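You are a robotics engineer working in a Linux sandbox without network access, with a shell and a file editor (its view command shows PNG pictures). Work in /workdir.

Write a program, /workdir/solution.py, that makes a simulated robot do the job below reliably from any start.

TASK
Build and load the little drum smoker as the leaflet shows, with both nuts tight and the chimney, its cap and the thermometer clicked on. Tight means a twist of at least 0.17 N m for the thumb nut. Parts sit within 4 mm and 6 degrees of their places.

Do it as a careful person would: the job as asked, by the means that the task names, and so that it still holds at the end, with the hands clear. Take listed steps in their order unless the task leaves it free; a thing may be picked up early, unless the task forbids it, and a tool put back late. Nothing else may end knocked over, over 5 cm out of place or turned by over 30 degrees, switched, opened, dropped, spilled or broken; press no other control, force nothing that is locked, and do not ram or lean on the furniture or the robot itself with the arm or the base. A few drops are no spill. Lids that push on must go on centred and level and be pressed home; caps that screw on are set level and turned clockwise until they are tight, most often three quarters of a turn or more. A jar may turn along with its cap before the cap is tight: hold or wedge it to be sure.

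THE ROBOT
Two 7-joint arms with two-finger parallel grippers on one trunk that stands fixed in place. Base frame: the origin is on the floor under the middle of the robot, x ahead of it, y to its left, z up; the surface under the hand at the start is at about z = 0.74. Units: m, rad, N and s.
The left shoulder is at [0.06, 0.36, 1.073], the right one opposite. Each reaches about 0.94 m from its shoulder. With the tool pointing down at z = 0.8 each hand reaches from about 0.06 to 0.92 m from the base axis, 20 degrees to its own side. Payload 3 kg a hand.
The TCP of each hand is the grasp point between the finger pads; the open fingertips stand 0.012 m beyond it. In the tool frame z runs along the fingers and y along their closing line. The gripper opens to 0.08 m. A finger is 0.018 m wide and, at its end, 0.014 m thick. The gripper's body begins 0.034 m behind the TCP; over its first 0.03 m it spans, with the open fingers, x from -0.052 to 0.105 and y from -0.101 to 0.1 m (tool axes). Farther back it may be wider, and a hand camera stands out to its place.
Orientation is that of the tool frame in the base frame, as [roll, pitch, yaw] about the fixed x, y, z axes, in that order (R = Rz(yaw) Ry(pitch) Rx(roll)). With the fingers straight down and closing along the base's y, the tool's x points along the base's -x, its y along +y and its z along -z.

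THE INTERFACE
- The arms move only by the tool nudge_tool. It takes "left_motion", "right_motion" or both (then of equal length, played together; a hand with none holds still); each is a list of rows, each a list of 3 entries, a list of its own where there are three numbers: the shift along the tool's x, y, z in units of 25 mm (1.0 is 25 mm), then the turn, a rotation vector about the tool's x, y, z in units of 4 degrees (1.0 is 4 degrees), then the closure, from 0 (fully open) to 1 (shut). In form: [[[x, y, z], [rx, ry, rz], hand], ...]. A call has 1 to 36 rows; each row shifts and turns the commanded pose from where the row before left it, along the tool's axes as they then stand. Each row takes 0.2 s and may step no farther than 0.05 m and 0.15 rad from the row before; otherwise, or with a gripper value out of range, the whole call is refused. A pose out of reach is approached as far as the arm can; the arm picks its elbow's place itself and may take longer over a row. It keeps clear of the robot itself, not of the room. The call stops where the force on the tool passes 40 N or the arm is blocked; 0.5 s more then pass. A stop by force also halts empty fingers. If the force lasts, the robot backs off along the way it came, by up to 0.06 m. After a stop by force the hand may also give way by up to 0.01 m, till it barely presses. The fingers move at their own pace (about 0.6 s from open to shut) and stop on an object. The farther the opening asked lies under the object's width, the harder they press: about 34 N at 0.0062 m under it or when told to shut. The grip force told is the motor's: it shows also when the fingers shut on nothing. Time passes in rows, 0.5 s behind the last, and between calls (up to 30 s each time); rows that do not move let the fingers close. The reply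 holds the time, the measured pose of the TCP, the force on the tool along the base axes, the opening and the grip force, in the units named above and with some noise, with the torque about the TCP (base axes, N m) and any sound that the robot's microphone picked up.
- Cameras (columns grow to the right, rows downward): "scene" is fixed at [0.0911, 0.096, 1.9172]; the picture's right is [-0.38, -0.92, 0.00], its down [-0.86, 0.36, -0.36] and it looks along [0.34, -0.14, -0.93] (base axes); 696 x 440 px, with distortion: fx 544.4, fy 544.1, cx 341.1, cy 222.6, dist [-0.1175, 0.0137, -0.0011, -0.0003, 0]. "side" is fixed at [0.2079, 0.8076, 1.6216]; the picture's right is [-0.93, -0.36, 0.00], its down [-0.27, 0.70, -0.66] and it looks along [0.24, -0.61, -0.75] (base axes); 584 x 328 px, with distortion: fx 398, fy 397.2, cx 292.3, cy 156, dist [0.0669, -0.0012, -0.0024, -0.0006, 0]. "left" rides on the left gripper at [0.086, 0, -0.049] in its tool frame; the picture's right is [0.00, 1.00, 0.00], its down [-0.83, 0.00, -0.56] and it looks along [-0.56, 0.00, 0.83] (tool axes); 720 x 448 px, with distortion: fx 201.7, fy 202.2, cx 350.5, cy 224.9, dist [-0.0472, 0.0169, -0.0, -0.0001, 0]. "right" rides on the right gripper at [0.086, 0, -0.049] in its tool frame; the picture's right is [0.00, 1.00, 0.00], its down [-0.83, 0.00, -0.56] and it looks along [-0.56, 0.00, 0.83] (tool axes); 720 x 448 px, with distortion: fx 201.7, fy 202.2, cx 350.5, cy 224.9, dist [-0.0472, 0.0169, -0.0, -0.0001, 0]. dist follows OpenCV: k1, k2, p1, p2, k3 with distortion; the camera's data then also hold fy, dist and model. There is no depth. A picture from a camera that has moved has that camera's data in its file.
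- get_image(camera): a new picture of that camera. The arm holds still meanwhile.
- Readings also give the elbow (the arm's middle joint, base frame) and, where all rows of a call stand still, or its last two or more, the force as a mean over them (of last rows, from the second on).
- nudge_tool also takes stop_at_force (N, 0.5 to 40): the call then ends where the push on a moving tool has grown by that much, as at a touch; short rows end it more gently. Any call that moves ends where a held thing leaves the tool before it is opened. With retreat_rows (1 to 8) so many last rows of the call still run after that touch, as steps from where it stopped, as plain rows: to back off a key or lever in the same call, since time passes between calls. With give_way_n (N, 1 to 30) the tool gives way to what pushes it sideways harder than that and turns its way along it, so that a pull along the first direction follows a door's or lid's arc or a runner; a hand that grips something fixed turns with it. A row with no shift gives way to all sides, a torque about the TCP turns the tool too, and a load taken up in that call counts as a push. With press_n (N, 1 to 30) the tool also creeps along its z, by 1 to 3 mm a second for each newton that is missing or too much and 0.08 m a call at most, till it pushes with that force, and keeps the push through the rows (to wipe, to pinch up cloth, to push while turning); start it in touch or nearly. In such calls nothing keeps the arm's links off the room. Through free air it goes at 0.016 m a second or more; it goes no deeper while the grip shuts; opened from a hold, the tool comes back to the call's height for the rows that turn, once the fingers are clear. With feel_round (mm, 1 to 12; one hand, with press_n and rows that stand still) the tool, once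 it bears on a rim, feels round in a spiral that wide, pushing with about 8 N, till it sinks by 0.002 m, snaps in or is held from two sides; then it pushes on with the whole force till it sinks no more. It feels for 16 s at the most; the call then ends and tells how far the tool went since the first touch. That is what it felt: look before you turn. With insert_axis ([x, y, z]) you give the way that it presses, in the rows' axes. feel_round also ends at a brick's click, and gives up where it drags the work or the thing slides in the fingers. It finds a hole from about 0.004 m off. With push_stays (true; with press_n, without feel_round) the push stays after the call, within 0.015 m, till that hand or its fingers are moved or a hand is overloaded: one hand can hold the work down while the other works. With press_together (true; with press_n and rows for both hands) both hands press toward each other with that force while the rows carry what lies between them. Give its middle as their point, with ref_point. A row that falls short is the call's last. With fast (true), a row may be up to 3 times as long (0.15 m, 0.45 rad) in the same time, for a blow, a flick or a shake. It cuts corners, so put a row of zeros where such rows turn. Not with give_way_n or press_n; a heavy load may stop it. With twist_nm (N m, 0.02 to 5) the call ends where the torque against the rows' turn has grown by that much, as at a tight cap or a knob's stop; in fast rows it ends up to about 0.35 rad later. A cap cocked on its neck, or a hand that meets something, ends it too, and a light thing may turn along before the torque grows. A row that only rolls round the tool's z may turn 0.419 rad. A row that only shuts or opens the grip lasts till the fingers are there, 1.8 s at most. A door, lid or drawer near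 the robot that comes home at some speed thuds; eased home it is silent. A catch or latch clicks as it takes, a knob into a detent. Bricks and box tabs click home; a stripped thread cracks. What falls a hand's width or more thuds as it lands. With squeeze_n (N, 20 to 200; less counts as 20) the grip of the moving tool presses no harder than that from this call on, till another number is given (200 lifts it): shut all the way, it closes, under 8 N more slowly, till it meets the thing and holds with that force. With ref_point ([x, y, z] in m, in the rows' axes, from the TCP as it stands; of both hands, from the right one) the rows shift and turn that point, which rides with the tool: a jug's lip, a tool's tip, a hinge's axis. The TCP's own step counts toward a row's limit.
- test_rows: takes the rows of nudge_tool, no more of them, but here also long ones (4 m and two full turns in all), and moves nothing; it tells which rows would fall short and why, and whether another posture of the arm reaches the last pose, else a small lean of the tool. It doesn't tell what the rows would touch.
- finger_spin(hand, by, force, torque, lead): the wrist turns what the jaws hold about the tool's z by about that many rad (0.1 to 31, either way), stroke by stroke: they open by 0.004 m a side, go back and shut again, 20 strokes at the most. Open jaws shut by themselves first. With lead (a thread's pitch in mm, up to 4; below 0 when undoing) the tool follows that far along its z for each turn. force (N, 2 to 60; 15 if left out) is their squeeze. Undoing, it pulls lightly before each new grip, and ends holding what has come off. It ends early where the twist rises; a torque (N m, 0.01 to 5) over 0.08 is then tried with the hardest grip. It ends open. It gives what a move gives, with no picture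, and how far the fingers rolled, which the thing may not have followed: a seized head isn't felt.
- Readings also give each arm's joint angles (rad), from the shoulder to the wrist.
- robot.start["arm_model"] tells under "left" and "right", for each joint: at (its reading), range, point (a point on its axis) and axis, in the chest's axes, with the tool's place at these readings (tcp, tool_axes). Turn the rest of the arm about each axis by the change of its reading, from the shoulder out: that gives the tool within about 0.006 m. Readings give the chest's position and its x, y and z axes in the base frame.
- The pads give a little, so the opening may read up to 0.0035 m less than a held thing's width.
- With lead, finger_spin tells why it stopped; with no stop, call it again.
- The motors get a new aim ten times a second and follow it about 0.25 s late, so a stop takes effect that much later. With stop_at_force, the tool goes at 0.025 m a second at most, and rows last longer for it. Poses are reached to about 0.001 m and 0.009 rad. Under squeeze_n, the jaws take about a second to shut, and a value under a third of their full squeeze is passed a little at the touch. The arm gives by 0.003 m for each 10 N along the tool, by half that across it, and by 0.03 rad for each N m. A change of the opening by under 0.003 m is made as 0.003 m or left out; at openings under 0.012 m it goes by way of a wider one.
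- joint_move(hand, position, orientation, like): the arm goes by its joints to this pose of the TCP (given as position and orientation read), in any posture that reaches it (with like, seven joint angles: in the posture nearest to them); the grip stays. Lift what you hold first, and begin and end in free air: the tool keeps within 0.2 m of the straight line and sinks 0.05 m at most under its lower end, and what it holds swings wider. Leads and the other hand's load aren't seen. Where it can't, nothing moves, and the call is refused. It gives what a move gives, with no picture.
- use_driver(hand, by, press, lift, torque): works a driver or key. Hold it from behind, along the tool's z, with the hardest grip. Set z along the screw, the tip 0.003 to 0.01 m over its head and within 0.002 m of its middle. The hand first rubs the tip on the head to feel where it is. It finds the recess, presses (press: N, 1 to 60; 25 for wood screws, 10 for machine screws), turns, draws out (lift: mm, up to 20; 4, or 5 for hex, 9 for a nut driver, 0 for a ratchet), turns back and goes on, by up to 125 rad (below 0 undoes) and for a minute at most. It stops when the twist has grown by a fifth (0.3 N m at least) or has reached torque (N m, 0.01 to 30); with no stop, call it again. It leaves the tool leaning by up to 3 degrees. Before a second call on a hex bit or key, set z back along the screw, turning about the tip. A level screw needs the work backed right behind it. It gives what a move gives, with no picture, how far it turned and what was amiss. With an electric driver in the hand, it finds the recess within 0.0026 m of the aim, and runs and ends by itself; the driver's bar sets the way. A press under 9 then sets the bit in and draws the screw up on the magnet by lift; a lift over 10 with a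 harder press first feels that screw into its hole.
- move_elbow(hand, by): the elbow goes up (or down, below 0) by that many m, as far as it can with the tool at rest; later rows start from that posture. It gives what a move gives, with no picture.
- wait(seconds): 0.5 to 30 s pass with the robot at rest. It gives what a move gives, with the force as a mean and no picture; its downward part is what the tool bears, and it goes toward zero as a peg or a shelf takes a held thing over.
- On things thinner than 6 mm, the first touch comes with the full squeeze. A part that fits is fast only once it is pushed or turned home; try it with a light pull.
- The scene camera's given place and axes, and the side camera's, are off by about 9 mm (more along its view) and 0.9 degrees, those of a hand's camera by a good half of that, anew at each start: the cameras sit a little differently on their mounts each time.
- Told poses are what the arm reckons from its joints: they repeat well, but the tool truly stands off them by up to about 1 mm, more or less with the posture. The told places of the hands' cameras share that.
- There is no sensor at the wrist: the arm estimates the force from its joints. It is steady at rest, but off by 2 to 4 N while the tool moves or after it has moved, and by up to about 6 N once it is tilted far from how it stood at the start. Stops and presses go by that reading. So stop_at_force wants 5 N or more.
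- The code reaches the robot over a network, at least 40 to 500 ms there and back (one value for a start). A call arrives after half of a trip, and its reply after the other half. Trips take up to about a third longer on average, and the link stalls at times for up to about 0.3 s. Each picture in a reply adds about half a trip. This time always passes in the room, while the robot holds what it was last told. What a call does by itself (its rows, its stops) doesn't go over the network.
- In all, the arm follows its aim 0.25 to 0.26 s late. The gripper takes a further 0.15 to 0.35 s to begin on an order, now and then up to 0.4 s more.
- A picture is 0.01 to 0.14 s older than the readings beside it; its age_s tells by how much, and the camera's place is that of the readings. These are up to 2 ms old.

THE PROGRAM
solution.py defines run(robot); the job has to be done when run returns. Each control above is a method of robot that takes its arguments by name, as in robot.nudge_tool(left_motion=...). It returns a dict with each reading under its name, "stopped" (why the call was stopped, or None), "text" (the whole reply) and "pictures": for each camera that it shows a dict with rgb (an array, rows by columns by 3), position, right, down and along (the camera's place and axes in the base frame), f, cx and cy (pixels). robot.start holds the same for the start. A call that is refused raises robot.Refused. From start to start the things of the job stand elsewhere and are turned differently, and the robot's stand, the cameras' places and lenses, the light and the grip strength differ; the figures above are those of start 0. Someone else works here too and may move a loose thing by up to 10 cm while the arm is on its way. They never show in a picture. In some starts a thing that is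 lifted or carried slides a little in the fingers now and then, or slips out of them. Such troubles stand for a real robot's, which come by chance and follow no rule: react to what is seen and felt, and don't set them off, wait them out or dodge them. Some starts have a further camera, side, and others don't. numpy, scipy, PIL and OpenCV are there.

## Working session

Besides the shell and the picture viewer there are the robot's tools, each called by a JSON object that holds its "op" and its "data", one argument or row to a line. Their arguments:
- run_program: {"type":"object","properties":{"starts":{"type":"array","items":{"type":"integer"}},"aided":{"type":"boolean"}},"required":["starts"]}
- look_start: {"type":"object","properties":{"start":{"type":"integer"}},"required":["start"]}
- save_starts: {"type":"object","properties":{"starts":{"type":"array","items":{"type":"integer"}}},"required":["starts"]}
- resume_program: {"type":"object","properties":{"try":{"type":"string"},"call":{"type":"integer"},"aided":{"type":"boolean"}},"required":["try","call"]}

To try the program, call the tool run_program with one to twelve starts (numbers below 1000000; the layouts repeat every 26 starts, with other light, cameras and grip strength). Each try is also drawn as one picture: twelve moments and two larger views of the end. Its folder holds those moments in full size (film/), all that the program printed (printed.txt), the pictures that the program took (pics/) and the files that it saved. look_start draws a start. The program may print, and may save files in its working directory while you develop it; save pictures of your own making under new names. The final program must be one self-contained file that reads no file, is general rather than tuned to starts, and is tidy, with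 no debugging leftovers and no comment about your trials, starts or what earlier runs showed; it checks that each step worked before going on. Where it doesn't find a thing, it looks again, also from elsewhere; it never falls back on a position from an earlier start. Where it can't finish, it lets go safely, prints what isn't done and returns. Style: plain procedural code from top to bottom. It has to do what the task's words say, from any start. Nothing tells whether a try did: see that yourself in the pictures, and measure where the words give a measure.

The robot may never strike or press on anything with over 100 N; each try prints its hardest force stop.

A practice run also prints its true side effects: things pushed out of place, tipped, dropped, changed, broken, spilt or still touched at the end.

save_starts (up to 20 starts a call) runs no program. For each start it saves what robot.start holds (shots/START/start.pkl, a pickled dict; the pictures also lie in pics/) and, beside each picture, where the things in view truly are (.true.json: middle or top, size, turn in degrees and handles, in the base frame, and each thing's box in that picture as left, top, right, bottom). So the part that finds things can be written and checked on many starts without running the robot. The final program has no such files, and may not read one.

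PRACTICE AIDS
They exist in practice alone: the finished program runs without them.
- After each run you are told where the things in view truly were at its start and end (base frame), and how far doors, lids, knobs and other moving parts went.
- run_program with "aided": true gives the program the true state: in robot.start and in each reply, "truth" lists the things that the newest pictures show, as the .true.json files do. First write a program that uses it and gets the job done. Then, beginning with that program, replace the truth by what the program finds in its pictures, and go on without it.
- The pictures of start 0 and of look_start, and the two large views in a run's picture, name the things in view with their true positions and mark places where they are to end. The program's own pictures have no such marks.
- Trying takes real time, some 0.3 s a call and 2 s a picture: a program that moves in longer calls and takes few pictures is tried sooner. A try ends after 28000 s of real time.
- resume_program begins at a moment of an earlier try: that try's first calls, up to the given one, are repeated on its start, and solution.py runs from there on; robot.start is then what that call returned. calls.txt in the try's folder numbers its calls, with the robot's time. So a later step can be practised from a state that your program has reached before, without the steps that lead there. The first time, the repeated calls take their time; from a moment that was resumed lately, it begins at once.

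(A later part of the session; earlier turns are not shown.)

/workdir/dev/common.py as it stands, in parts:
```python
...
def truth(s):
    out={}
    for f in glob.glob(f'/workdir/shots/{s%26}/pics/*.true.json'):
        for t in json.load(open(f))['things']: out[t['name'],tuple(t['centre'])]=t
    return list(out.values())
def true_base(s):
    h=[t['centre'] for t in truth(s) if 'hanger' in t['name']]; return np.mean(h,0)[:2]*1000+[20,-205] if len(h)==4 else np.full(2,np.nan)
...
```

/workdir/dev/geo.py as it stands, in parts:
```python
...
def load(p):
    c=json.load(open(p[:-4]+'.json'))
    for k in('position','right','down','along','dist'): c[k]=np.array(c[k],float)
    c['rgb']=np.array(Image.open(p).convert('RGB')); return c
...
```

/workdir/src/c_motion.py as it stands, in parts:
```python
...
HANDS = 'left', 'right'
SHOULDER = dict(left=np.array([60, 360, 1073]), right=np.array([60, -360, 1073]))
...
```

```bash
cd /workdir && cat src/e_calib.py src/f_find.py && cat dev/common.py dev/t14.py dev/x1.py dev/build.sh
```

```text
# ---------------------------------------------------------------- where the hand cameras truly sit

def fingertip_edges(width):
    """Points and tangents of the edges that the open fingertips show to their camera, in the tool's axes."""
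    lines = np.array([[(10.3, 2, 8.2), (10.3, 11.6, 8.2)], [(10.3, 8.2, -4.6), (10.3, 8.2, 6.2)],
                      [(10.3, 13.1, -4.6), (10.3, 13.1, 6.2)], [(-6.5, 1.5, -6.6), (-6.5, 5.8, -6.6)],
                      [(-4.5, 7.3, -6.6), (8.3, 7.3, -6.6)]]) + Y * width / 2
    starts, ends = np.vstack([lines, lines * (1, -1, 1)]).transpose(1, 0, 2)
    points = np.linspace(starts, ends, 8).reshape(-1, 3)
    return points, np.tile(unit(ends - starts), (8, 1))


def mount_rates(rates, points, view):
    """Pixels per step of the camera's mount."""
    world = -pose_rates(rates, points, view['tool'] @ mount[view['hand']])
    return world @ np.kron(np.eye(2), view['tool'][:3, :3])


def calibrate(hand, views, parts):
    """Sets the camera's mount so that the fingertips and the parts look right in all views; returns the parts."""
    blend = np.mean([view['image'] for view in views], 0)
    fingers = dict(views[0], tool=np.eye(4), image=blend, grain=grain(blend))
    tips, tip_tangents = fingertip_edges(np.mean([view['gap'] for view in views]))
    if np.allclose(mount[hand], np.eye(4)):
        shifts = grid(14, 1, np.arange(-14, 15))
        mount[hand] = shift(*-shifts[edge_support(fingers, tips, tip_tangents, shifts).argmax()])
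        parts = [slide(part, views[:3], [], grid(21, 3, np.arange(-21, 22, 3))) for part in parts]
    first = [part['pose'] for part in parts]
    leeway = np.r_[10, 10, 10, 1, 1, 1, np.tile((20, 20, 20, 1, 1, 5), len(parts))]
    for reach in 4, 3, 3, 2, 2, 1.5:
        rates, offsets, weights = edge_offsets(fingers, tips, tip_tangents, reach)
        found = [(np.c_[mount_rates(rates, tips, fingers), np.zeros((len(tips), 6 * len(parts)))], offsets, 3 * weights)]
        for view in views:
            for k, part in enumerate(parts):
                points, tangents, _ = seen_edges(part, view, parts[:k] + parts[k + 1:])
                if len(points):
                    points = apply(part['pose'], points)
                    rates, offsets, weights = edge_offsets(view, points, tangents @ part['pose'][:3, :3].T, reach)
                    own = np.kron(np.eye(len(parts))[k], pose_rates(rates, points, part['pose']))
                    found.append((np.c_[mount_rates(rates, points, view), own], offsets, weights))
        drift = np.concatenate([apart(np.eye(4), mount[hand])] + [apart(T, p['pose']) for T, p in zip(first, parts)])
        steps = robust_step(*map(np.concatenate, zip(*found)), reach, drift, leeway).reshape(-1, 6)
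        mount[hand] = nudged(mount[hand], steps[0])
        parts = [dict(part, pose=nudged(part['pose'], step)) for part, step in zip(parts, steps[1:])]
    return parts


# ---------------------------------------------------------------- finding things

# Per kind: the heights and the radius of the patch that shows it, the tilts it can rest at, its period in yaw.
LOOKS = dict(drum=((10,), 60, (0, 8), 180), lid=((20,), 60, (0, 7), 360), basket=((5,), 50, (0, 7), 90),
             briquette=((10,), 10, (0, 90), 0), chunk=((10,), 8, (0, 90), 0), chimney=((12, 42), 9, (90, 0), 0),
             nut=((12,), 7, (0, 90, 180), 0), cap=((8,), 10, (0, 180), 0), rod=((12,), 3, (90,), 0),
             thermometer=((31, 15), 10, (0, 60, 90, 180), 0))
SURE = 0.55
world = []


def obstacles(*but):
    return [part for part in world if not any(part is other for other in but)]


def mat_level():
    return fixed['base']['pose'][2, 3]


def ground(points, margin=0):
    """The height of the mat or the table under the points; margin widens the mat."""
    on_mat = (np.abs(apply(inv(fixed['mat']['pose']), points)[..., :2]) < SHAPES['mat'][0]['high'][:2] + margin).all(-1)
    return mat_level() - MAT_THICKNESS * ~on_mat


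def behind_leaflet(points, margin):
    x, y, _ = apply(inv(fixed['leaflet']['pose']), points).T
    return (np.abs(x) < 204 + 5 * margin) & (y > -margin)


def best_views(views, place, others, count=5):
    """The nearest views that show this place."""
    probes = place + grid(10, 10)
    ranked = sorted(views, key=lambda view: np.linalg.norm(camera(view)[:3, 3] - place))
    return [view for view in ranked if in_sight(view, probes, others).mean() > 0.4][:count]


def tints(views, points, others=()):
    """The colour at each point, as the median over the views; a point inside a part shows that part from all sides."""
    layers = []
    for view in views:
        rays = unit(points - camera(view)[:3, 3])
        useful = in_sight(view, points, list(others)) & (rays[:, 2] < -0.6)
        if others:
            useful &= in_sight(view, points + 90 * rays, [fixed['leaflet']])
        layers.append(np.where(useful[:, None], tint(sample(view['image'], project(view, points))), 9))
    layers = np.sort(layers, 0)
    middle = np.maximum((layers < 9).sum(0) - 1, 0)[None]
    return (np.take_along_axis(layers, middle // 2, 0) + np.take_along_axis(layers, -(-middle // 2), 0))[0] / 2


def patches(kind, views, others, around, half, count):
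    """Places near around where something unknown shows; those with this kind's colour come first."""
    heights, radius = LOOKS[kind][:2]
    step = 4 if radius < 20 else 10
    places = grid(half, step) + (*around[:2], mat_level())
    x, y, _ = apply(inv(fixed['mat']['pose']), places).T
    free = (np.abs(x) < 660) & (y > -205) & (y < 300)
    taken = np.vstack([apply(other['pose'], other['cloud']) for other in others
                       if other['kind'] not in ('leaflet', 'block')])
    free[free] = KDTree(taken[:, :2]).query(places[free, :2], distance_upper_bound=5)[0] > 5
    merits = []
    for height in heights:
        merit = 1.0 * (free & ~behind_leaflet(places + height * Z, 12))
        for hiding in [], others:
            if (merit > 0.1).any():
                seen = tints(views, places[merit > 0.1] + height * Z, hiding)
                plain = likeness((0, 0, 0), seen, (0.12, 0.16, 0.45)) + likeness(WOOD, seen, (0.2, 0.2, 0.9))
                merit[merit > 0.1] = likeness(COLOURS[kind], seen) + 0.3 * (plain < 0.4) * (seen[:, 0] < 9)
        merits.append(ndimage.gaussian_filter(merit.reshape(-1, int(len(merit) ** 0.5)), radius / step / 1.5))
    merit, found = np.max(merits, 0).ravel(), []
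    while len(found) < count and merit.max() > 0.1:
        found.append(places[merit.argmax()] + heights[0] * Z)
        merit[np.linalg.norm((places - found[-1])[:, :2], axis=1) < radius + 14] = 0
    return found


def resting(kind, place, tilt, yaw):
    """The part as it would rest on the mat with its middle over this place."""
    T = spin(yaw) @ spin(tilt, Y)
    x, y, _ = place - apply(T, MODELS[kind]['middle'])
    return thing(kind, shift(x, y, mat_level() - apply(T, MODELS[kind]['cloud'])[:, 2].min()) @ T)


def best(parts):
    return max(parts, key=lambda part: part['support'])


def turn_to_match(part, views, others, period):
    """The part, turned about its axis to where its ears, pegs or sockets show."""
    body, details = dict(part, solids=part['solids'][:1]), dict(part, solids=part['solids'][1:])
    yaws = np.arange(0, period, 250 / part['radius'])
    support = [scan(dict(details, pose=part['pose'] @ spin(yaw)), views, others + [body], np.zeros((1, 3))) for yaw in yaws]
    return dict(part, pose=part['pose'] @ spin(yaws[np.argmax(support)]))


def identify(kind, place, views, others):
    """The best match for a part of this kind near the place."""
    radius, tilts, period = LOOKS[kind][1:]
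    views = best_views(views, place, others)
    if period:
        shifts = grid(40, 4, (0, -6, -MAT_THICKNESS))
        bodies = [dict(resting(kind, place, tilt, yaw), solids=SHAPES[kind][:1])
                  for tilt in tilts for yaw in range(0, 360, 45 if tilt else 360)]
        body = fit(best([slide(body, views, others, shifts) for body in bodies]), views, others, (5, 5, 5, 4, 4, 0.01))
        part = turn_to_match(thing(kind, body['pose']), views, others, period)
        return fit(part, views, others, (5, 5, 5, 3, 3, 5))
    levels = np.arange(ground(place, -15), ground(place, 15) + 1, 4) - mat_level()
    shifts = grid(12, 3, np.r_[levels, {'thermometer': [6], 'rod': [9.5]}.get(kind, [])])
    if kind == 'rod':
        shifts = np.vstack([shifts + fixed['base']['pose'][:3, 0] * d for d in (-50, -25, 0, 25, 50)])
    span = 180 if kind in ('briquette', 'chunk', 'chimney', 'rod') else 360
    if len(levels) > 1 and span == 180 and kind != 'rod':
        tilts += (70, 110)
    matches = []
    for tilt in tilts:
        yaws = np.arange(0, span, 15 if tilt % 180 else span) + heading(fixed['base']['pose'][:3, 0])
        part = best([slide(resting(kind, place, tilt, yaw), views, others, shifts) for yaw in yaws])
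        matches.append(settle(part, views, others))
        if matches[-1]['support'] > 0.62:
            break
    return best(matches)


def settle(part, views, others):
    """Fits a part that rests on a level surface."""
    period = LOOKS.get(part['kind'], (1,))[-1]
    at_edge = ground(centre(part), -20) != ground(centre(part), 20)
    tilt = 5 if at_edge else 1 if period else 0.3
    yaw = 10 if period or 20 < lean(part['pose']) < 160 else 0.01
    return fit(part, views, others, (5, 5, 2, tilt, tilt, yaw), (3, 2, 2, 1.5))


def find(kind, views, others, count=1, around=None, half=680):
    """Up to count parts of this kind that show in the views."""
    around = fixed['mat']['pose'][:3, 3] if around is None else around
    found = []
    for place in patches(kind, views, others, around, half, count + 9):
        sure = [part for part in found if part['support'] > SURE]
        if all(distance(part['solids'], apply(inv(part['pose']), [place])) > 16 for part in sure):
            part = identify(kind, place, views, others + sure)
            if not behind_leaflet(apply(part['pose'], part['cloud']), -3).any():
                found.append(part)
            if sum(part['support'] > SURE for part in found) == count:
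                break
    return sorted(found, key=lambda part: -part['support'])


def hunt(kind, guess, views, half, yaws=(0,)):
    """The fixture of this kind, looked for within half of the guessed pose."""
    if kind != 'mat':
        views = best_views(views, apply(guess, MODELS[kind]['middle']), [], 4)
    tile = min(half, 40)
    starts = [thing(kind, nudged(guess, np.r_[at, yaw * Z])) for at in grid(half - tile, 2 * tile) for yaw in yaws]
    part = best([slide(part, views, obstacles(), grid(tile, min(4, tile / 3))) for part in starts])
    return fit(part, views, obstacles(), (20, 20, 2, 0.3, 0.3, 5))
import sys,glob,pickle,json,time,os
for f in sorted(glob.glob('/workdir/src/*.py')): exec(compile('\n'*0+open(f).read(),f,'exec'))
from PIL import Image, ImageDraw
np.set_printoptions(precision=2,suppress=True,linewidth=170)
def start_views(s):
    st=pickle.load(open(f'/workdir/shots/{s}/start.pkl','rb')); now['reading']=st
    return [make_view(h,st['pictures'][h]) for h in HANDS]
def truth(s):
    out={}
    for f in glob.glob(f'/workdir/shots/{s%26}/pics/*.true.json'):
        for t in json.load(open(f))['things']: out[t['name'],tuple(t['centre'])]=t
    return list(out.values())
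def true_base(s):
    h=[t['centre'] for t in truth(s) if 'hanger' in t['name']]; return np.mean(h,0)[:2]*1000+[20,-205] if len(h)==4 else np.full(2,np.nan)
def overlay(items,out,size=380,cols=4,full=False):
    tiles=[]
    for v,parts,*label in items:
        U=[]; mount[v['hand']]=v.get('mount',mount[v['hand']])
        for p in parts:
            P,_,O=seen_edges(p,v,[q for q in parts if q is not p]); U.append(project(v,apply(p['pose'],P)))
        u=np.vstack(U)
        if len(u)<3 and not full: continue
        if full: c=np.array([360,224]); k=size/720; wh=(size,int(448*k)); r=np.array([360,224])
        else: c=(u.min(0)+u.max(0))/2; r=max((u.max(0)-u.min(0)).max()/2+8,20); k=size/(2*r); wh=(size,size); r=np.array([r,r])
        im=cv2.warpAffine(np.uint8(v['image']),np.array([[-k,0,k*(c[0]+r[0])],[0,-k,k*(c[1]+r[1])]]),wh,flags=cv2.INTER_CUBIC)
        im=(255*(im/255.)**0.75).astype(np.uint8)
        for i,uu in enumerate(U):
            for p in uu: cv2.circle(im,tuple(np.round(k*(c+r-p)*8).astype(int).tolist()),7,[(0,255,255),(255,0,255),(60,120,255)][i%3],-1,cv2.LINE_AA,3)
        if label: cv2.putText(im,str(label[0]),(3,14),0,0.45,(255,255,0),1,cv2.LINE_AA)
        tiles.append(im)
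    while len(tiles)%cols: tiles.append(np.zeros_like(tiles[0]))
    Image.fromarray(np.vstack([np.hstack(tiles[i:i+cols]) for i in range(0,len(tiles),cols)])).save(out)
def load_view(f,g=80.):
    c=json.load(open(f[:-4]+'.json')); c['rgb']=np.array(Image.open(f).convert('RGB')); h='left' if 'left' in os.path.basename(f) else 'right'
    now['reading']={h+'_finger_gap':g/1000,h+'_position':[0,0,0],h+'_orientation':[0,0,0]}; v=make_view(h,c); v['file']=f; return v
def run_views(run):
    return [load_view(f) for f in sorted(glob.glob(f'/workdir/runs/{run}/pics/*.png')) if not os.path.basename(f).startswith('000') and ('left' in f or 'right' in f)]
SURV=[0,2,3,5,7,9,11,12,13,17,21,24]
from common import *
cal=pickle.load(open('cal.pkl','rb')); W={}
for s in [int(a) for a in sys.argv[1:]] or SURV:
    print('==',s,end=' ')
    vs=run_views(f'011_start{s}')
    for h in HANDS: mount[h]=cal[s,h][0]
    b=thing('base',cal[s,'right'][1]['pose']); fixed['base']=b
    world[:]=[b]; t1=t0=time.time()
    for kind,T,half,yaws in ('mat',shift(0,-73),40,(0,)),('rack',shift(-205,-20),40,(0,)),('block',shift(-205,-190),6,(0,)),('leaflet',shift(30,155,-7)@spin(-30,X),80,range(-18,19,3)):
        fixed[kind]=p=hunt(kind,b['pose']@T,vs,half,yaws)
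        if kind!='mat': world.append(p)
    fixed['mat tint']=np.median(tints(vs,apply(fixed['mat']['pose'],grid(1,.1)*(350,150,0))),0)
    
    for kind,n in dict(drum=1,lid=1,basket=1,rod=2,briquette=4,nut=2,cap=1,chunk=1,chimney=1,thermometer=1).items():
        t0=time.time(); f=find(kind,vs,world,n); o=[]
        for p in f[:n+1]:
            tr=[np.array(t['centre'])*1000-centre(p) for t in truth(s) if kind in t['name'].split()]
            e=min(tr,key=np.linalg.norm) if tr else centre(p)
            o.append('%.2f l%.0f%s'%(p['support'],lean(p['pose']),e.round(0).astype(int) if not tr or np.linalg.norm(e)>2.5 else ''))
        print(kind[:3],'|'.join(o),end='; ') if kind in('chimney','thermometer') or len(f)<n or f[n-1]['support']<.55 else 0; world+=[p for p in f[:n] if p['support']>0.42]
    print('%.0fs'%(time.time()-t1)); W[s]=list(world)
pickle.dump(W,open('w%d.pkl'%list(W)[0],'wb'))

def run(robot):
    now['robot']=robot; now['reading']=robot.start
    vs=[make_view(h,robot.start['pictures'][h]) for h in HANDS]
    best=[]
    for v in vs:
        for at in grid(200,100)+(600,50,752):
            sh=grid(50,4); p=thing('base',pose(at,-90*Z)); sc=scan(p,[v],[],sh); best.append((sc.max(),at+sh[sc.argmax()]))
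    B=max(best,key=lambda b:b[0])[1]
    park=dict(left=pointing((400,450,1100)),right=pointing((400,-450,1100)))
    move('left',park['left'])
    for h,s in('right',-1),('left',1):
        for dx,dy,z,yaw,pitch in (-70,0,190,0,0),(-50,0,210,60,0),(0,80,190,-80,0),(20,110,230,0,-20),(20,270,230,0,-20),(0,420,230,-30,-20),(-190,420,230,0,-20),(-190,260,230,0,-20),(-190,100,230,0,-20):
            T=pointing(B+(dx,s*dy,z),s*yaw,pitch)
            st=play(h,way(h,tool(h),[T],35,7))
            if st or miss(h,T)>5: print(h,dx,dy,st,round(miss(h,T)))
            look(h)
        move(h,park[h])
#!/bin/bash
# build.sh [extra files...]: src/*.py + extras -> solution.py
cd /workdir; cat src/*.py "$@" > solution.py; python -m py_compile solution.py && wc -l solution.py
```

View /workdir/start0/pics/000_scene.png

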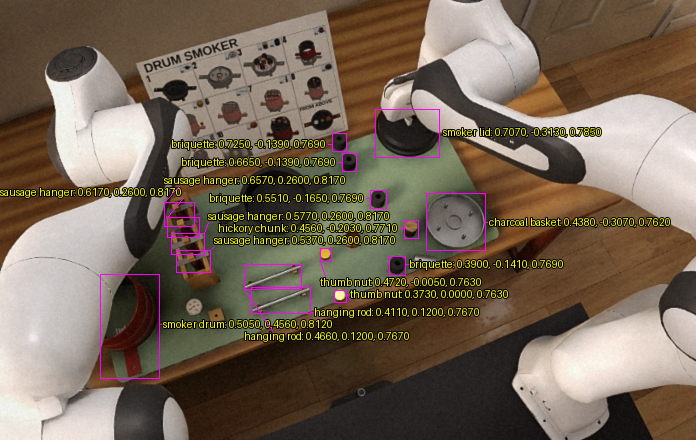

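```bash
cd /workdir && ls runs | tail -30; ls runs/011_start0 runs/011_start0/film | head -50; cat shots/0/pics/*scene*.true.json | head -60; ls v | tail
```

```text
003_start1
004_start0
005_start0
006_start0
006_start13
006_start4
007_start0
008_start0
009_start0
010_start0
011_start0
011_start11
011_start12
011_start13
011_start17
011_start2
011_start21
011_start24
011_start3
011_start5
011_start7
011_start9
runs/011_start0:
calls.txt
film
film.png
pics
printed.txt
solution.py

runs/011_start0/film:
00_0s.png
01_6s.png
02_16s.png
03_22s.png
04_28s.png
05_33s.png
06_41s.png
07_50s.png
08_56s.png
09_62s.png
10_68s.png
11_71s.png
{"time_s": 0.0, "things": [{"name": "charcoal basket", "centre": [0.438, -0.307, 0.762], "size": [0.132, 0.132, 0.021], "yaw": 93.0, "tilt": 0, "foot_top_z": [0.752, 0.773], "box": [426, 193, 485, 250]}, {"name": "briquette", "centre": [0.725, -0.139, 0.769], "size": [0.031, 0.033, 0.034], "yaw": -84.0, "tilt": 0, "foot_top_z": [0.752, 0.786], "box": [332, 133, 346, 151]}, {"name": "briquette", "centre": [0.665, -0.139, 0.769], "size": [0.031, 0.033, 0.034], "yaw": -124.0, "tilt": 0, "foot_top_z": [0.752, 0.786], "box": [342, 153, 356, 171]}, {"name": "briquette", "centre": [0.551, -0.165, 0.769], "size": [0.031, 0.033, 0.034], "yaw": -143.0, "tilt": 0, "foot_top_z": [0.752, 0.786], "box": [370, 190, 386, 208]}, {"name": "briquette", "centre": [0.39, -0.141, 0.769], "size": [0.031, 0.033, 0.034], "yaw": -10.0, "tilt": 0, "foot_top_z": [0.752, 0.786], "box": [389, 256, 405, 275]}, {"name": "hickory chunk", "centre": [0.456, -0.203, 0.771], "size": [0.028, 0.027, 0.038], "yaw": -74.0, "tilt": 0, "foot_top_z": [0.752, 0.79], "box": [404, 220, 418, 238]}, {"name": "smoker drum", "centre": [0.505, 0.456, 0.812], "size": [0.264, 0.15, 0.12], "yaw": -4.0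, "tilt": 0, "foot_top_z": [0.752, 0.872], "box": [100, 274, 159, 378]}, {"name": "hanging rod", "centre": [0.411, 0.12, 0.767], "size": [0.13, 0.01, 0.01], "yaw": -90.0, "tilt": 9, "foot_top_z": [0.761, 0.773], "box": [251, 287, 310, 313]}, {"name": "hanging rod", "centre": [0.466, 0.12, 0.767], "size": [0.13, 0.01, 0.01], "yaw": -90.0, "tilt": 9, "foot_top_z": [0.761, 0.773], "box": [244, 264, 301, 289]}, {"name": "sausage hanger", "centre": [0.537, 0.26, 0.817], "size": [0.022, 0.068, 0.103], "yaw": 0.0, "tilt": 0, "foot_top_z": [0.766, 0.869], "box": [176, 250, 210, 272]}, {"name": "sausage hanger", "centre": [0.577, 0.26, 0.817], "size": [0.022, 0.068, 0.103], "yaw": 0.0, "tilt": 0, "foot_top_z": [0.766, 0.869], "box": [171, 233, 204, 254]}, {"name": "sausage hanger", "centre": [0.617, 0.26, 0.817], "size": [0.022, 0.068, 0.103], "yaw": 0.0, "tilt": 0, "foot_top_z": [0.766, 0.869], "box": [167, 217, 199, 237]}, {"name": "sausage hanger", "centre": [0.657, 0.26, 0.817], "size": [0.022, 0.068, 0.103], "yaw": 0.0, "tilt": 0, "foot_top_z": [0.766, 0.869], "box": [164, 202, 194, 226]}, {"name": "smoker lid", "centre": [0.707, -0.313, 0.785], "size": [0.159, 0.159, 0.066], "yaw": -146.0, "tilt": 0, "foot_top_z": [0.752, 0.818], "box": [375, 109, 439, 157]}, {"name": "thumb nut", "centre": [0.373, 0.0, 0.763], "size": [0.025, 0.025, 0.022], "yaw": 140.0, "tilt": 0, "foot_top_z": [0.752, 0.774], "box": [334, 290, 346, 302]}, {"name": "thumb nut", "centre": [0.472, -0.005, 0.763], "size": [0.025, 0.025, 0.022], "yaw": -90.0, "tilt": 0, "foot_top_z": [0.752, 0.774], "box": [320, 248, 331, 261]}]}b.png
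c.png
d.png
e.png
f.png
scenes0.png
scenes12.png
scenes18.png
scenes24.png
scenes6.png
```

```bash
cd /workdir && ls runs/005_start0/pics | head -80; ls v; cat dev/mont.py; cat runs/005_start0/printed.txt | head -30
```

```text
000_left.json
000_left.png
000_right.json
000_right.png
000_scene.json
000_scene.png
000_side.json
000_side.png
004_right.json
004_right.png
006_right.json
006_right.png
008_right.json
008_right.png
011_right.json
011_right.png
013_right.json
013_right.png
016_right.json
016_right.png
018_right.json
018_right.png
021_right.json
021_right.png
023_right.json
023_right.png
026_right.json
026_right.png
028_right.json
028_right.png
031_right.json
031_right.png
033_right.json
033_right.png
035_right.json
035_right.png
038_right.json
038_right.png
040_right.json
040_right.png
042_right.json
042_right.png
045_right.json
045_right.png
047_right.json
047_right.png
050_right.json
050_right.png
053_right.json
053_right.png
055_right.json
055_right.png
057_right.json
057_right.png
060_right.json
060_right.png
064_left.json
064_left.png
066_left.json
066_left.png
069_left.json
069_left.png
071_left.json
071_left.png
074_left.json
074_left.png
076_left.json
076_left.png
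080_left.json
080_left.png
082_left.json
082_left.png
085_left.json
085_left.png
088_left.json
088_left.png
091_left.json
091_left.png
093_left.json
093_left.png
a.png
b.png
c.png
d.png
e.png
f.png
scenes0.png
scenes12.png
scenes18.png
scenes24.png
scenes6.png
import sys
from PIL import Image, ImageDraw
# usage: mont.py out cols scale crop(l,t,r,b|-) rot files...
out,cols,sc,crop,rot=sys.argv[1],int(sys.argv[2]),float(sys.argv[3]),sys.argv[4],int(sys.argv[5])
ims=[]
for f in sys.argv[6:]:
    im=Image.open(f).convert('RGB')
    if crop!='-': im=im.crop(tuple(map(int,crop.split(','))))
    if rot: im=im.rotate(rot,expand=True)
    im=im.resize((int(im.width*sc),int(im.height*sc)),Image.LANCZOS)
    ImageDraw.Draw(im).text((3,3),f.split('/')[-1],fill=(255,255,0)); ims.append(im)
w=max(i.width for i in ims);h=max(i.height for i in ims)
W=Image.new('RGB',(w*cols,h*((len(ims)+cols-1)//cols)))
for i,im in enumerate(ims): W.paste(im,((i%cols)*w,(i//cols)*h))
W.save(out)
left t=2.5 [0.4498 0.5492 1.1   ] err [-0.2 -0.8  0. ] [-0.21  0.17 -0.03] F [0.7, 0.9, -0.4] gap 0.08 []
right t=5.2 [0.6199 0.0445 0.9507] err [-0.1 -0.5  0.7] [-0.15  0.    0.09] F [-1.0, -1.4, -0.5] gap 0.08 []
   pic 0
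right t=7.4 [0.6999 0.0459 0.8792] err [-0.1  0.9 -0.8] [-0.03 -0.11 -0.03] F [-0.8, 0.3, -0.8] gap 0.08 []
   pic 1
right t=9.6 [0.6002 0.0445 0.87  ] err [ 0.2 -0.5  0. ] [ 0.09  0.29 -0.32] F [0.2, 0.3, 0.3] gap 0.08 []
   pic 2
right t=12.0 [ 0.6502 -0.0698  0.8599] err [ 0.2  0.2 -0.1] [0.21 0.11 0.32] F [-0.7, 2.1, -1.0] gap 0.08 []
   pic 3
right t=14.8 [0.651  0.1409 0.9194] err [ 1.   0.9 -0.6] [ 0.03 -0.4   0.09] F [-0.7, 0.2, -1.2] gap 0.08 []
   pic 4
right t=18.2 [0.5204 0.0448 0.8396] err [ 0.4 -0.2 -0.4] [-0.39  0.12 -0.26] F [-1.3, 0.5, 0.9] gap 0.08 []
   pic 5
right t=20.8 [0.4999 0.1195 0.8301] err [-0.1 -0.5  0.1] [-0.02 -0.17  0.38] F [-2.4, 0.3, -0.5] gap 0.08 []
   pic 6
right t=23.7 [0.42   0.1207 0.8   ] err [0.  0.7 0. ] [-0.09  0.4  -0.09] F [-0.3, 1.7, 0.4] gap 0.08 []
   pic 7
right t=27.9 [0.4399 0.0294 0.8194] err [-0.1 -0.6 -0.6] [-0.07  0.17 -0.12] F [-0.9, 0.7, -0.9] gap 0.08 []
   pic 8
right t=32.1 [ 0.4701 -0.03    0.8093] err [ 0.1  0.  -0.7] [ 0.09 -0.29  0.03] F [-0.7, -0.4, 0.1] gap 0.08 []
   pic 9
right t=35.0 [ 0.4192 -0.0396  0.8005] err [-0.8  0.4  0.5] [0.22 0.08 0.02] F [-1.1, 0.4, 0.5] gap 0.08 []
   pic 10
right t=37.8 [ 0.5407 -0.0841  0.8095] err [ 0.7 -1.1 -0.5] [ 0.09 -0.17  0.21] F [0.6, 0.8, -1.3] gap 0.08 []
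   pic 11
right t=40.1 [ 0.4288 -0.1889  0.8201] err [-1.2  1.1  0.1] [-0.04  0.52 -0.38] F [0.7, 0.5, -1.4] gap 0.08 []
   pic 12
right t=42.1 [ 0.3511 -0.2003  0.8212] err [ 1.1 -0.3  1.2] [-0.21  0.    0.09] F [0.3, 0.6, -0.7] gap 0.08 []
   pic 13
right t=47.4 [ 0.3341 -0.1987  0.8122] err [4.1 1.3 2.2] [-0.25 -5.71 -0.07] F [0.1, 0.5, -0.2] gap 0.08 []
```

```bash
cd /workdir && python dev/mont.py v/a.png 1 2.2 - 180 runs/005_start0/pics/006_right.png && python dev/mont.py v/b.png 3 0.75 - 180 runs/005_start0/pics/0{08,13,16,18,21,23,26,28,31}_right.png
```

```text
(no output)
```

View /workdir/v/a.png

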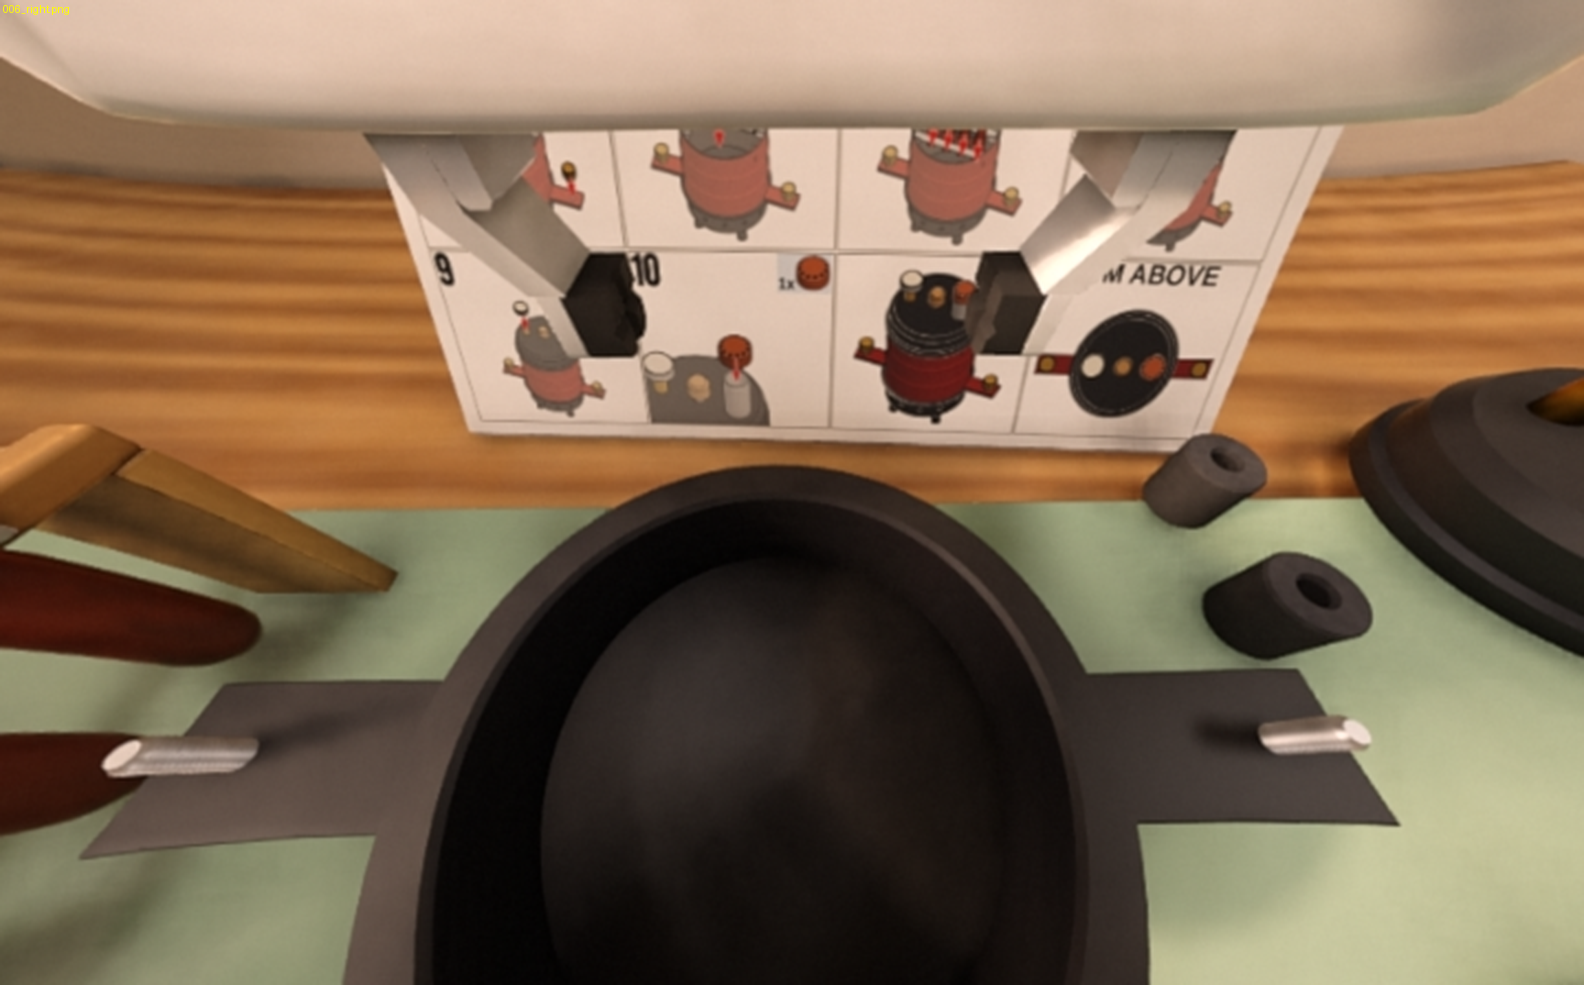

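View /workdir/v/b.png

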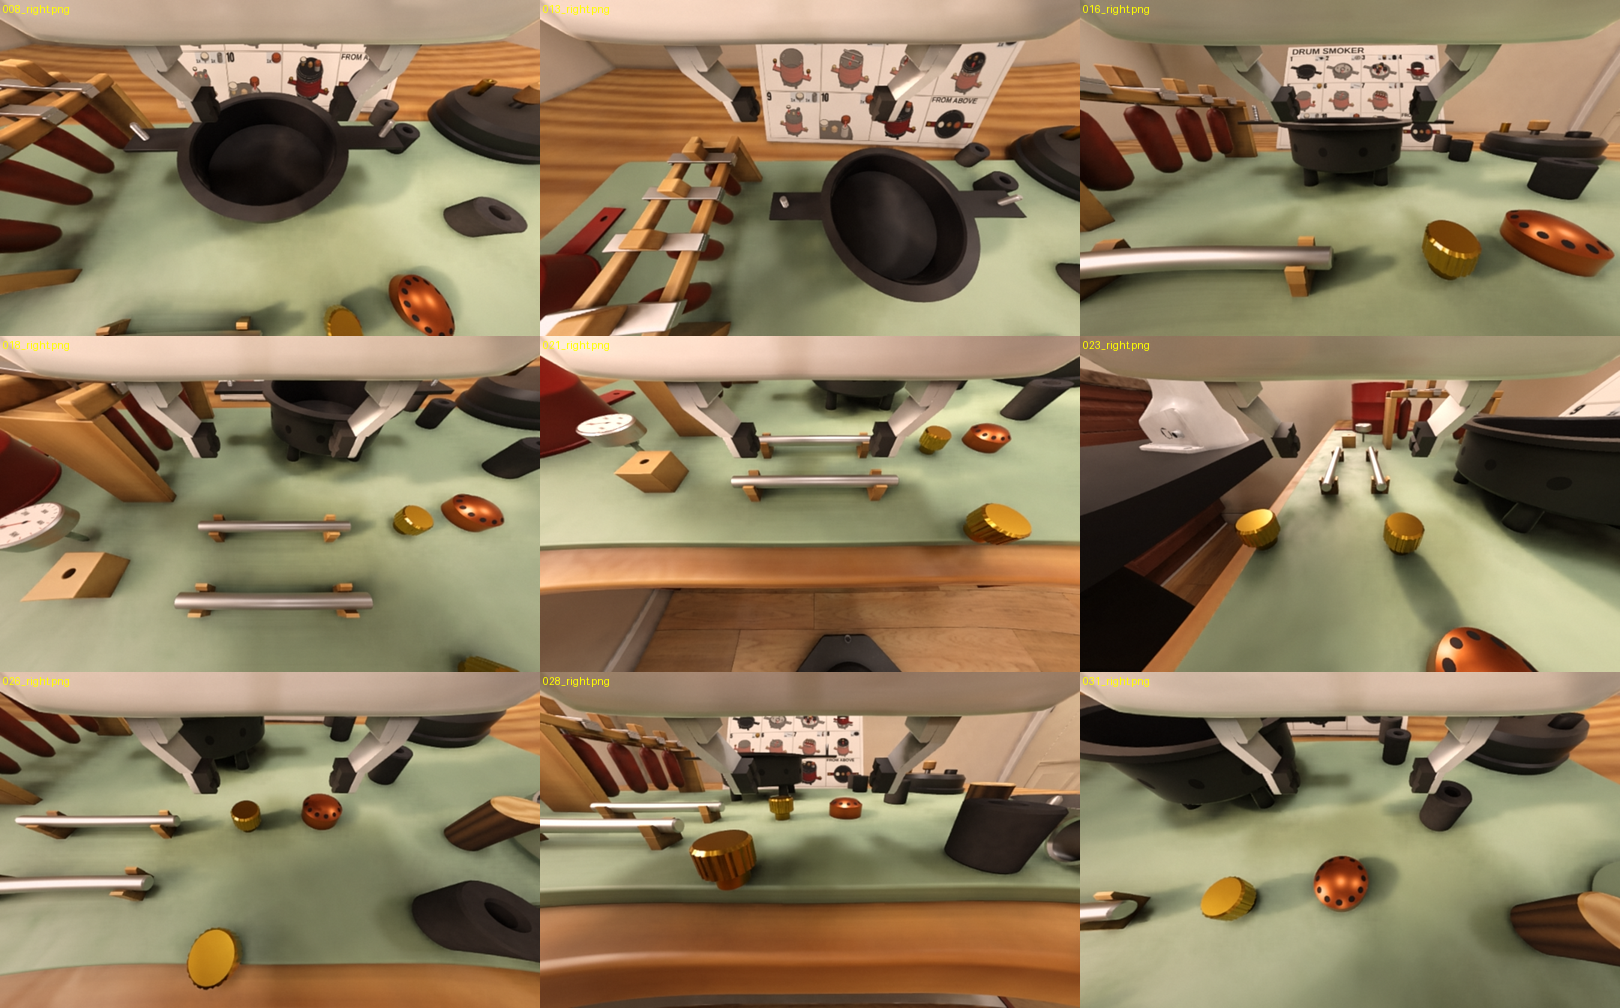

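```bash
cd /workdir/dev && cat > t20.py <<'E'
from common import *
for s in range(26):
    B=true_base(s); o=[]
    for t in truth(s):
        if 'hanger' in t['name'] or 'rod' in t['name']: continue
        c=np.array(t['centre'])*1000
        d=[np.linalg.norm((c-SHOULDER[h])[:2]) for h in HANDS]
        if any(k in t['name'] for k in('drum','lid','basket')): o.append('%s %s L%.0f R%.0f'%(t['name'].split()[-1],c[:2].round().astype(int),*d))
    print(s,B.round(),'L%.0f R%.0f'%tuple(np.linalg.norm(B-SHOULDER[h][:2]) for h in HANDS),' | '.join(sorted(o)))
E
python t20.py; cat ../runs/011_start0/calls.txt | head -5; tail -3 ../runs/011_start0/calls.txt; cat ../runs/011_start0/printed.txt
```

```text
0 [617.  55.] L635 R695 basket [ 438 -307] L767 R382 | drum [505 456] L455 R929 | lid [ 707 -313] L934 R649
1 [617. 105.] L613 R726 basket [ 477 -204] L701 R445 | drum [558 505] L519 R998 | lid [ 721 -264] L909 R668
2 [567. 105.] L568 R688 basket [ 405 -255] L705 R361 | drum [527 458] L477 R942 | lid [ 683 -274] L889 R629
3 [667.   5.] L703 R708 basket [ 513 -436] L916 R459 | drum [641 439] L586 R988 | lid [ 705 -367] L972 R645
4 [617.   5.] L661 R666 basket [ 423 -366] L812 R363 | drum [620 412] L562 R954 | lid [ 724 -348] L971 R664
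5 [517.  55.] L549 R617 basket [ 339 -339] L753 R280 | drum [538 448] L486 R939 | lid [ 602 -328] L876 R543
6 [717.  55.] L724 R777 basket [ 508 -389] L873 R449 | drum [735 465] L683 R1066 | lid [ 812 -338] L1026 R752
7 [567.  55.] L592 R655 basket [ 368 -383] L804 R309 | drum [506 454] L456 R928 | lid [ 636 -349] L913 R576
8 [517.   5.] L579 R585 basket [ 341 -360] L773 R281 | drum [551 375] L491 R884 | lid [ 622 -374] L924 R562
9 [667.  55.] L679 R735 basket [ 507 -351] L840 R447 | drum [576 497] L534 R1000 | lid [ 717 -316] L943 R658
10 [667.   5.] L703 R708 basket [ 505 -355] L842 R445 | drum [663 393] L604 R965 | lid [ 701 -393] L989 R642
11 [567. 155.] L547 R723 basket [ 405 -205] L662 R378 | drum [460 537] L437 R982 | lid [ 603 -238] L808 R557
12 [667. 155.] L641 R796 basket [ 540 -240] L768 R495 | drum [605 560] L581 R1069 | lid [ 720 -233] L887 R672
13 [617.  55.] L635 R695 basket [ 488 -327] L809 R429 | drum [578 480] L532 R987 | lid [ 685 -289] L901 R629
14 [717.   5.] L747 R752 basket [ 535 -396] L893 R476 | drum [617 445] L563 R979 | lid [ 750 -333] L978 R691
15 [717. -45.] L772 R729 basket [ 533 -445] L934 R481 | drum [591 362] L531 R896 | lid [ 795 -408] L1063 R737
16 [717. 105.] L705 R805 basket [ 527 -273] L787 R475 | drum [705 528] L667 R1098 | lid [ 795 -250] L955 R743
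17 [517. 105.] L523 R652 basket [ 397 -261] L707 R351 | drum [473 538] L450 R988 | lid [ 623 -275] L849 R569
18 [717.  55.] L724 R777 basket [ 529 -339] L842 R469 | drum [693 495] L647 R1064 | lid [ 804 -337] L1019 R744
19 [617.   5.] L661 R666 basket [ 427 -361] L809 R367 | drum [541 417] L484 R914 | lid [ 657 -388] L957 R598
20 [617.  55.] L635 R695 basket [ 442 -344] L801 R382 | drum [534 487] L491 R971 | lid [ 673 -347] L936 R613
21 [517.  55.] L549 R617 basket [ 350 -362] L778 R290 | drum [475 482] L433 R939 | lid [ 569 -328] L856 R510
22 [567. -45.] L649 R597 basket [ 389 -400] L828 R331 | drum [558 396] L499 R905 | lid [ 600 -419] L948 R543
23 [567. 155.] L547 R723 basket [ 361 -271] L699 R314 | drum [454 583] L453 R1022 | lid [ 599 -244] L810 R551
24 [717.   5.] L747 R752 basket [ 555 -355] L870 R495 | drum [657 469] L607 R1022 | lid [ 732 -350] L978 R672
25 [617. -45.] L689 R640 basket [ 475 -474] L932 R430 | drum [508 363] L448 R851 | lid [ 666 -433] L998 R610
1 3.4 s nudge_tool
2 6.5 s nudge_tool
3 7.0 s get_image
4 9.9 s nudge_tool
5 10.3 s get_image
37 67.5 s nudge_tool
38 67.9 s get_image
39 71.0 s nudge_tool
```

```bash
cd /workdir/dev && python - <<'E'
import pickle
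st=pickle.load(open('/workdir/shots/0/start.pkl','rb'))
print([k for k in st]); 
import pprint; pprint.pprint(st['arm_model']['right'],width=170,compact=True)
E
grep -rn "fall short" ../runs/*/printed.txt | head -5
```

```text
['stopped', 'text', 'clock', 'left_position', 'left_orientation', 'left_wrist_force', 'left_torque', 'left_finger_gap', 'left_finger_force', 'left_joint angles', 'left_elbow', 'right_position', 'right_orientation', 'right_wrist_force', 'right_torque', 'right_finger_gap', 'right_finger_force', 'right_joint angles', 'right_elbow', 'chest position', 'chest axes', 'pictures', 'arm_model']
{'at': [0.10612, -0.20752, 0.12008, 2.19475, 0.02793, 1.15227, 0.20979],
 'axis': [[0.0, 0.0, 1.0], [-0.106, 0.9944, 0.0], [-0.205, -0.0218, 0.9785], [-0.2218, 0.9748, -0.0247], [0.8934, 0.193, -0.4056], [-0.2108, 0.9775, 0.0009],
          [0.0007, 0.001, -1.0]],
 'point': [[0.06, -0.36, 0.0], [0.06, -0.36, 0.0], [-0.0048, -0.3669, 0.3092], [0.0739, -0.3486, 0.3261], [0.4492, -0.2652, 0.2457], [0.4492, -0.2652, 0.2457],
           [0.5353, -0.2466, 0.1388]],
 'range': [[-2.86234, 2.86234], [-1.72788, 1.72788], [-2.86234, 2.86234], [0.10472, 3.03687], [-2.86234, 2.86234], [-0.57596, 3.12414], [-3.64774, 2.07694]],
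 'slides': [False, False, False, False, False, False, False],
 'tcp': [0.5354, -0.2465, 0.0388],
 'tool_axes': [[-1.0, -0.0026, -0.0007], [-0.0026, 1.0, 0.001], [0.0007, 0.001, -1.0]]}
../runs/007_start0/printed.txt:27:{'stopped': None, 'text': 'right hand would fall short: row 1 (row 1: the arm is stretched; short by 0.225 m and 0.0 rad; no clear posture reaches the last pose from here)', 'right hand would fall short': 'row 1 (row 1: the arm is stretched; short by 0.225 m and 0.0 rad; no clear posture reaches the last pose from here)', 'pictures': {}}
```

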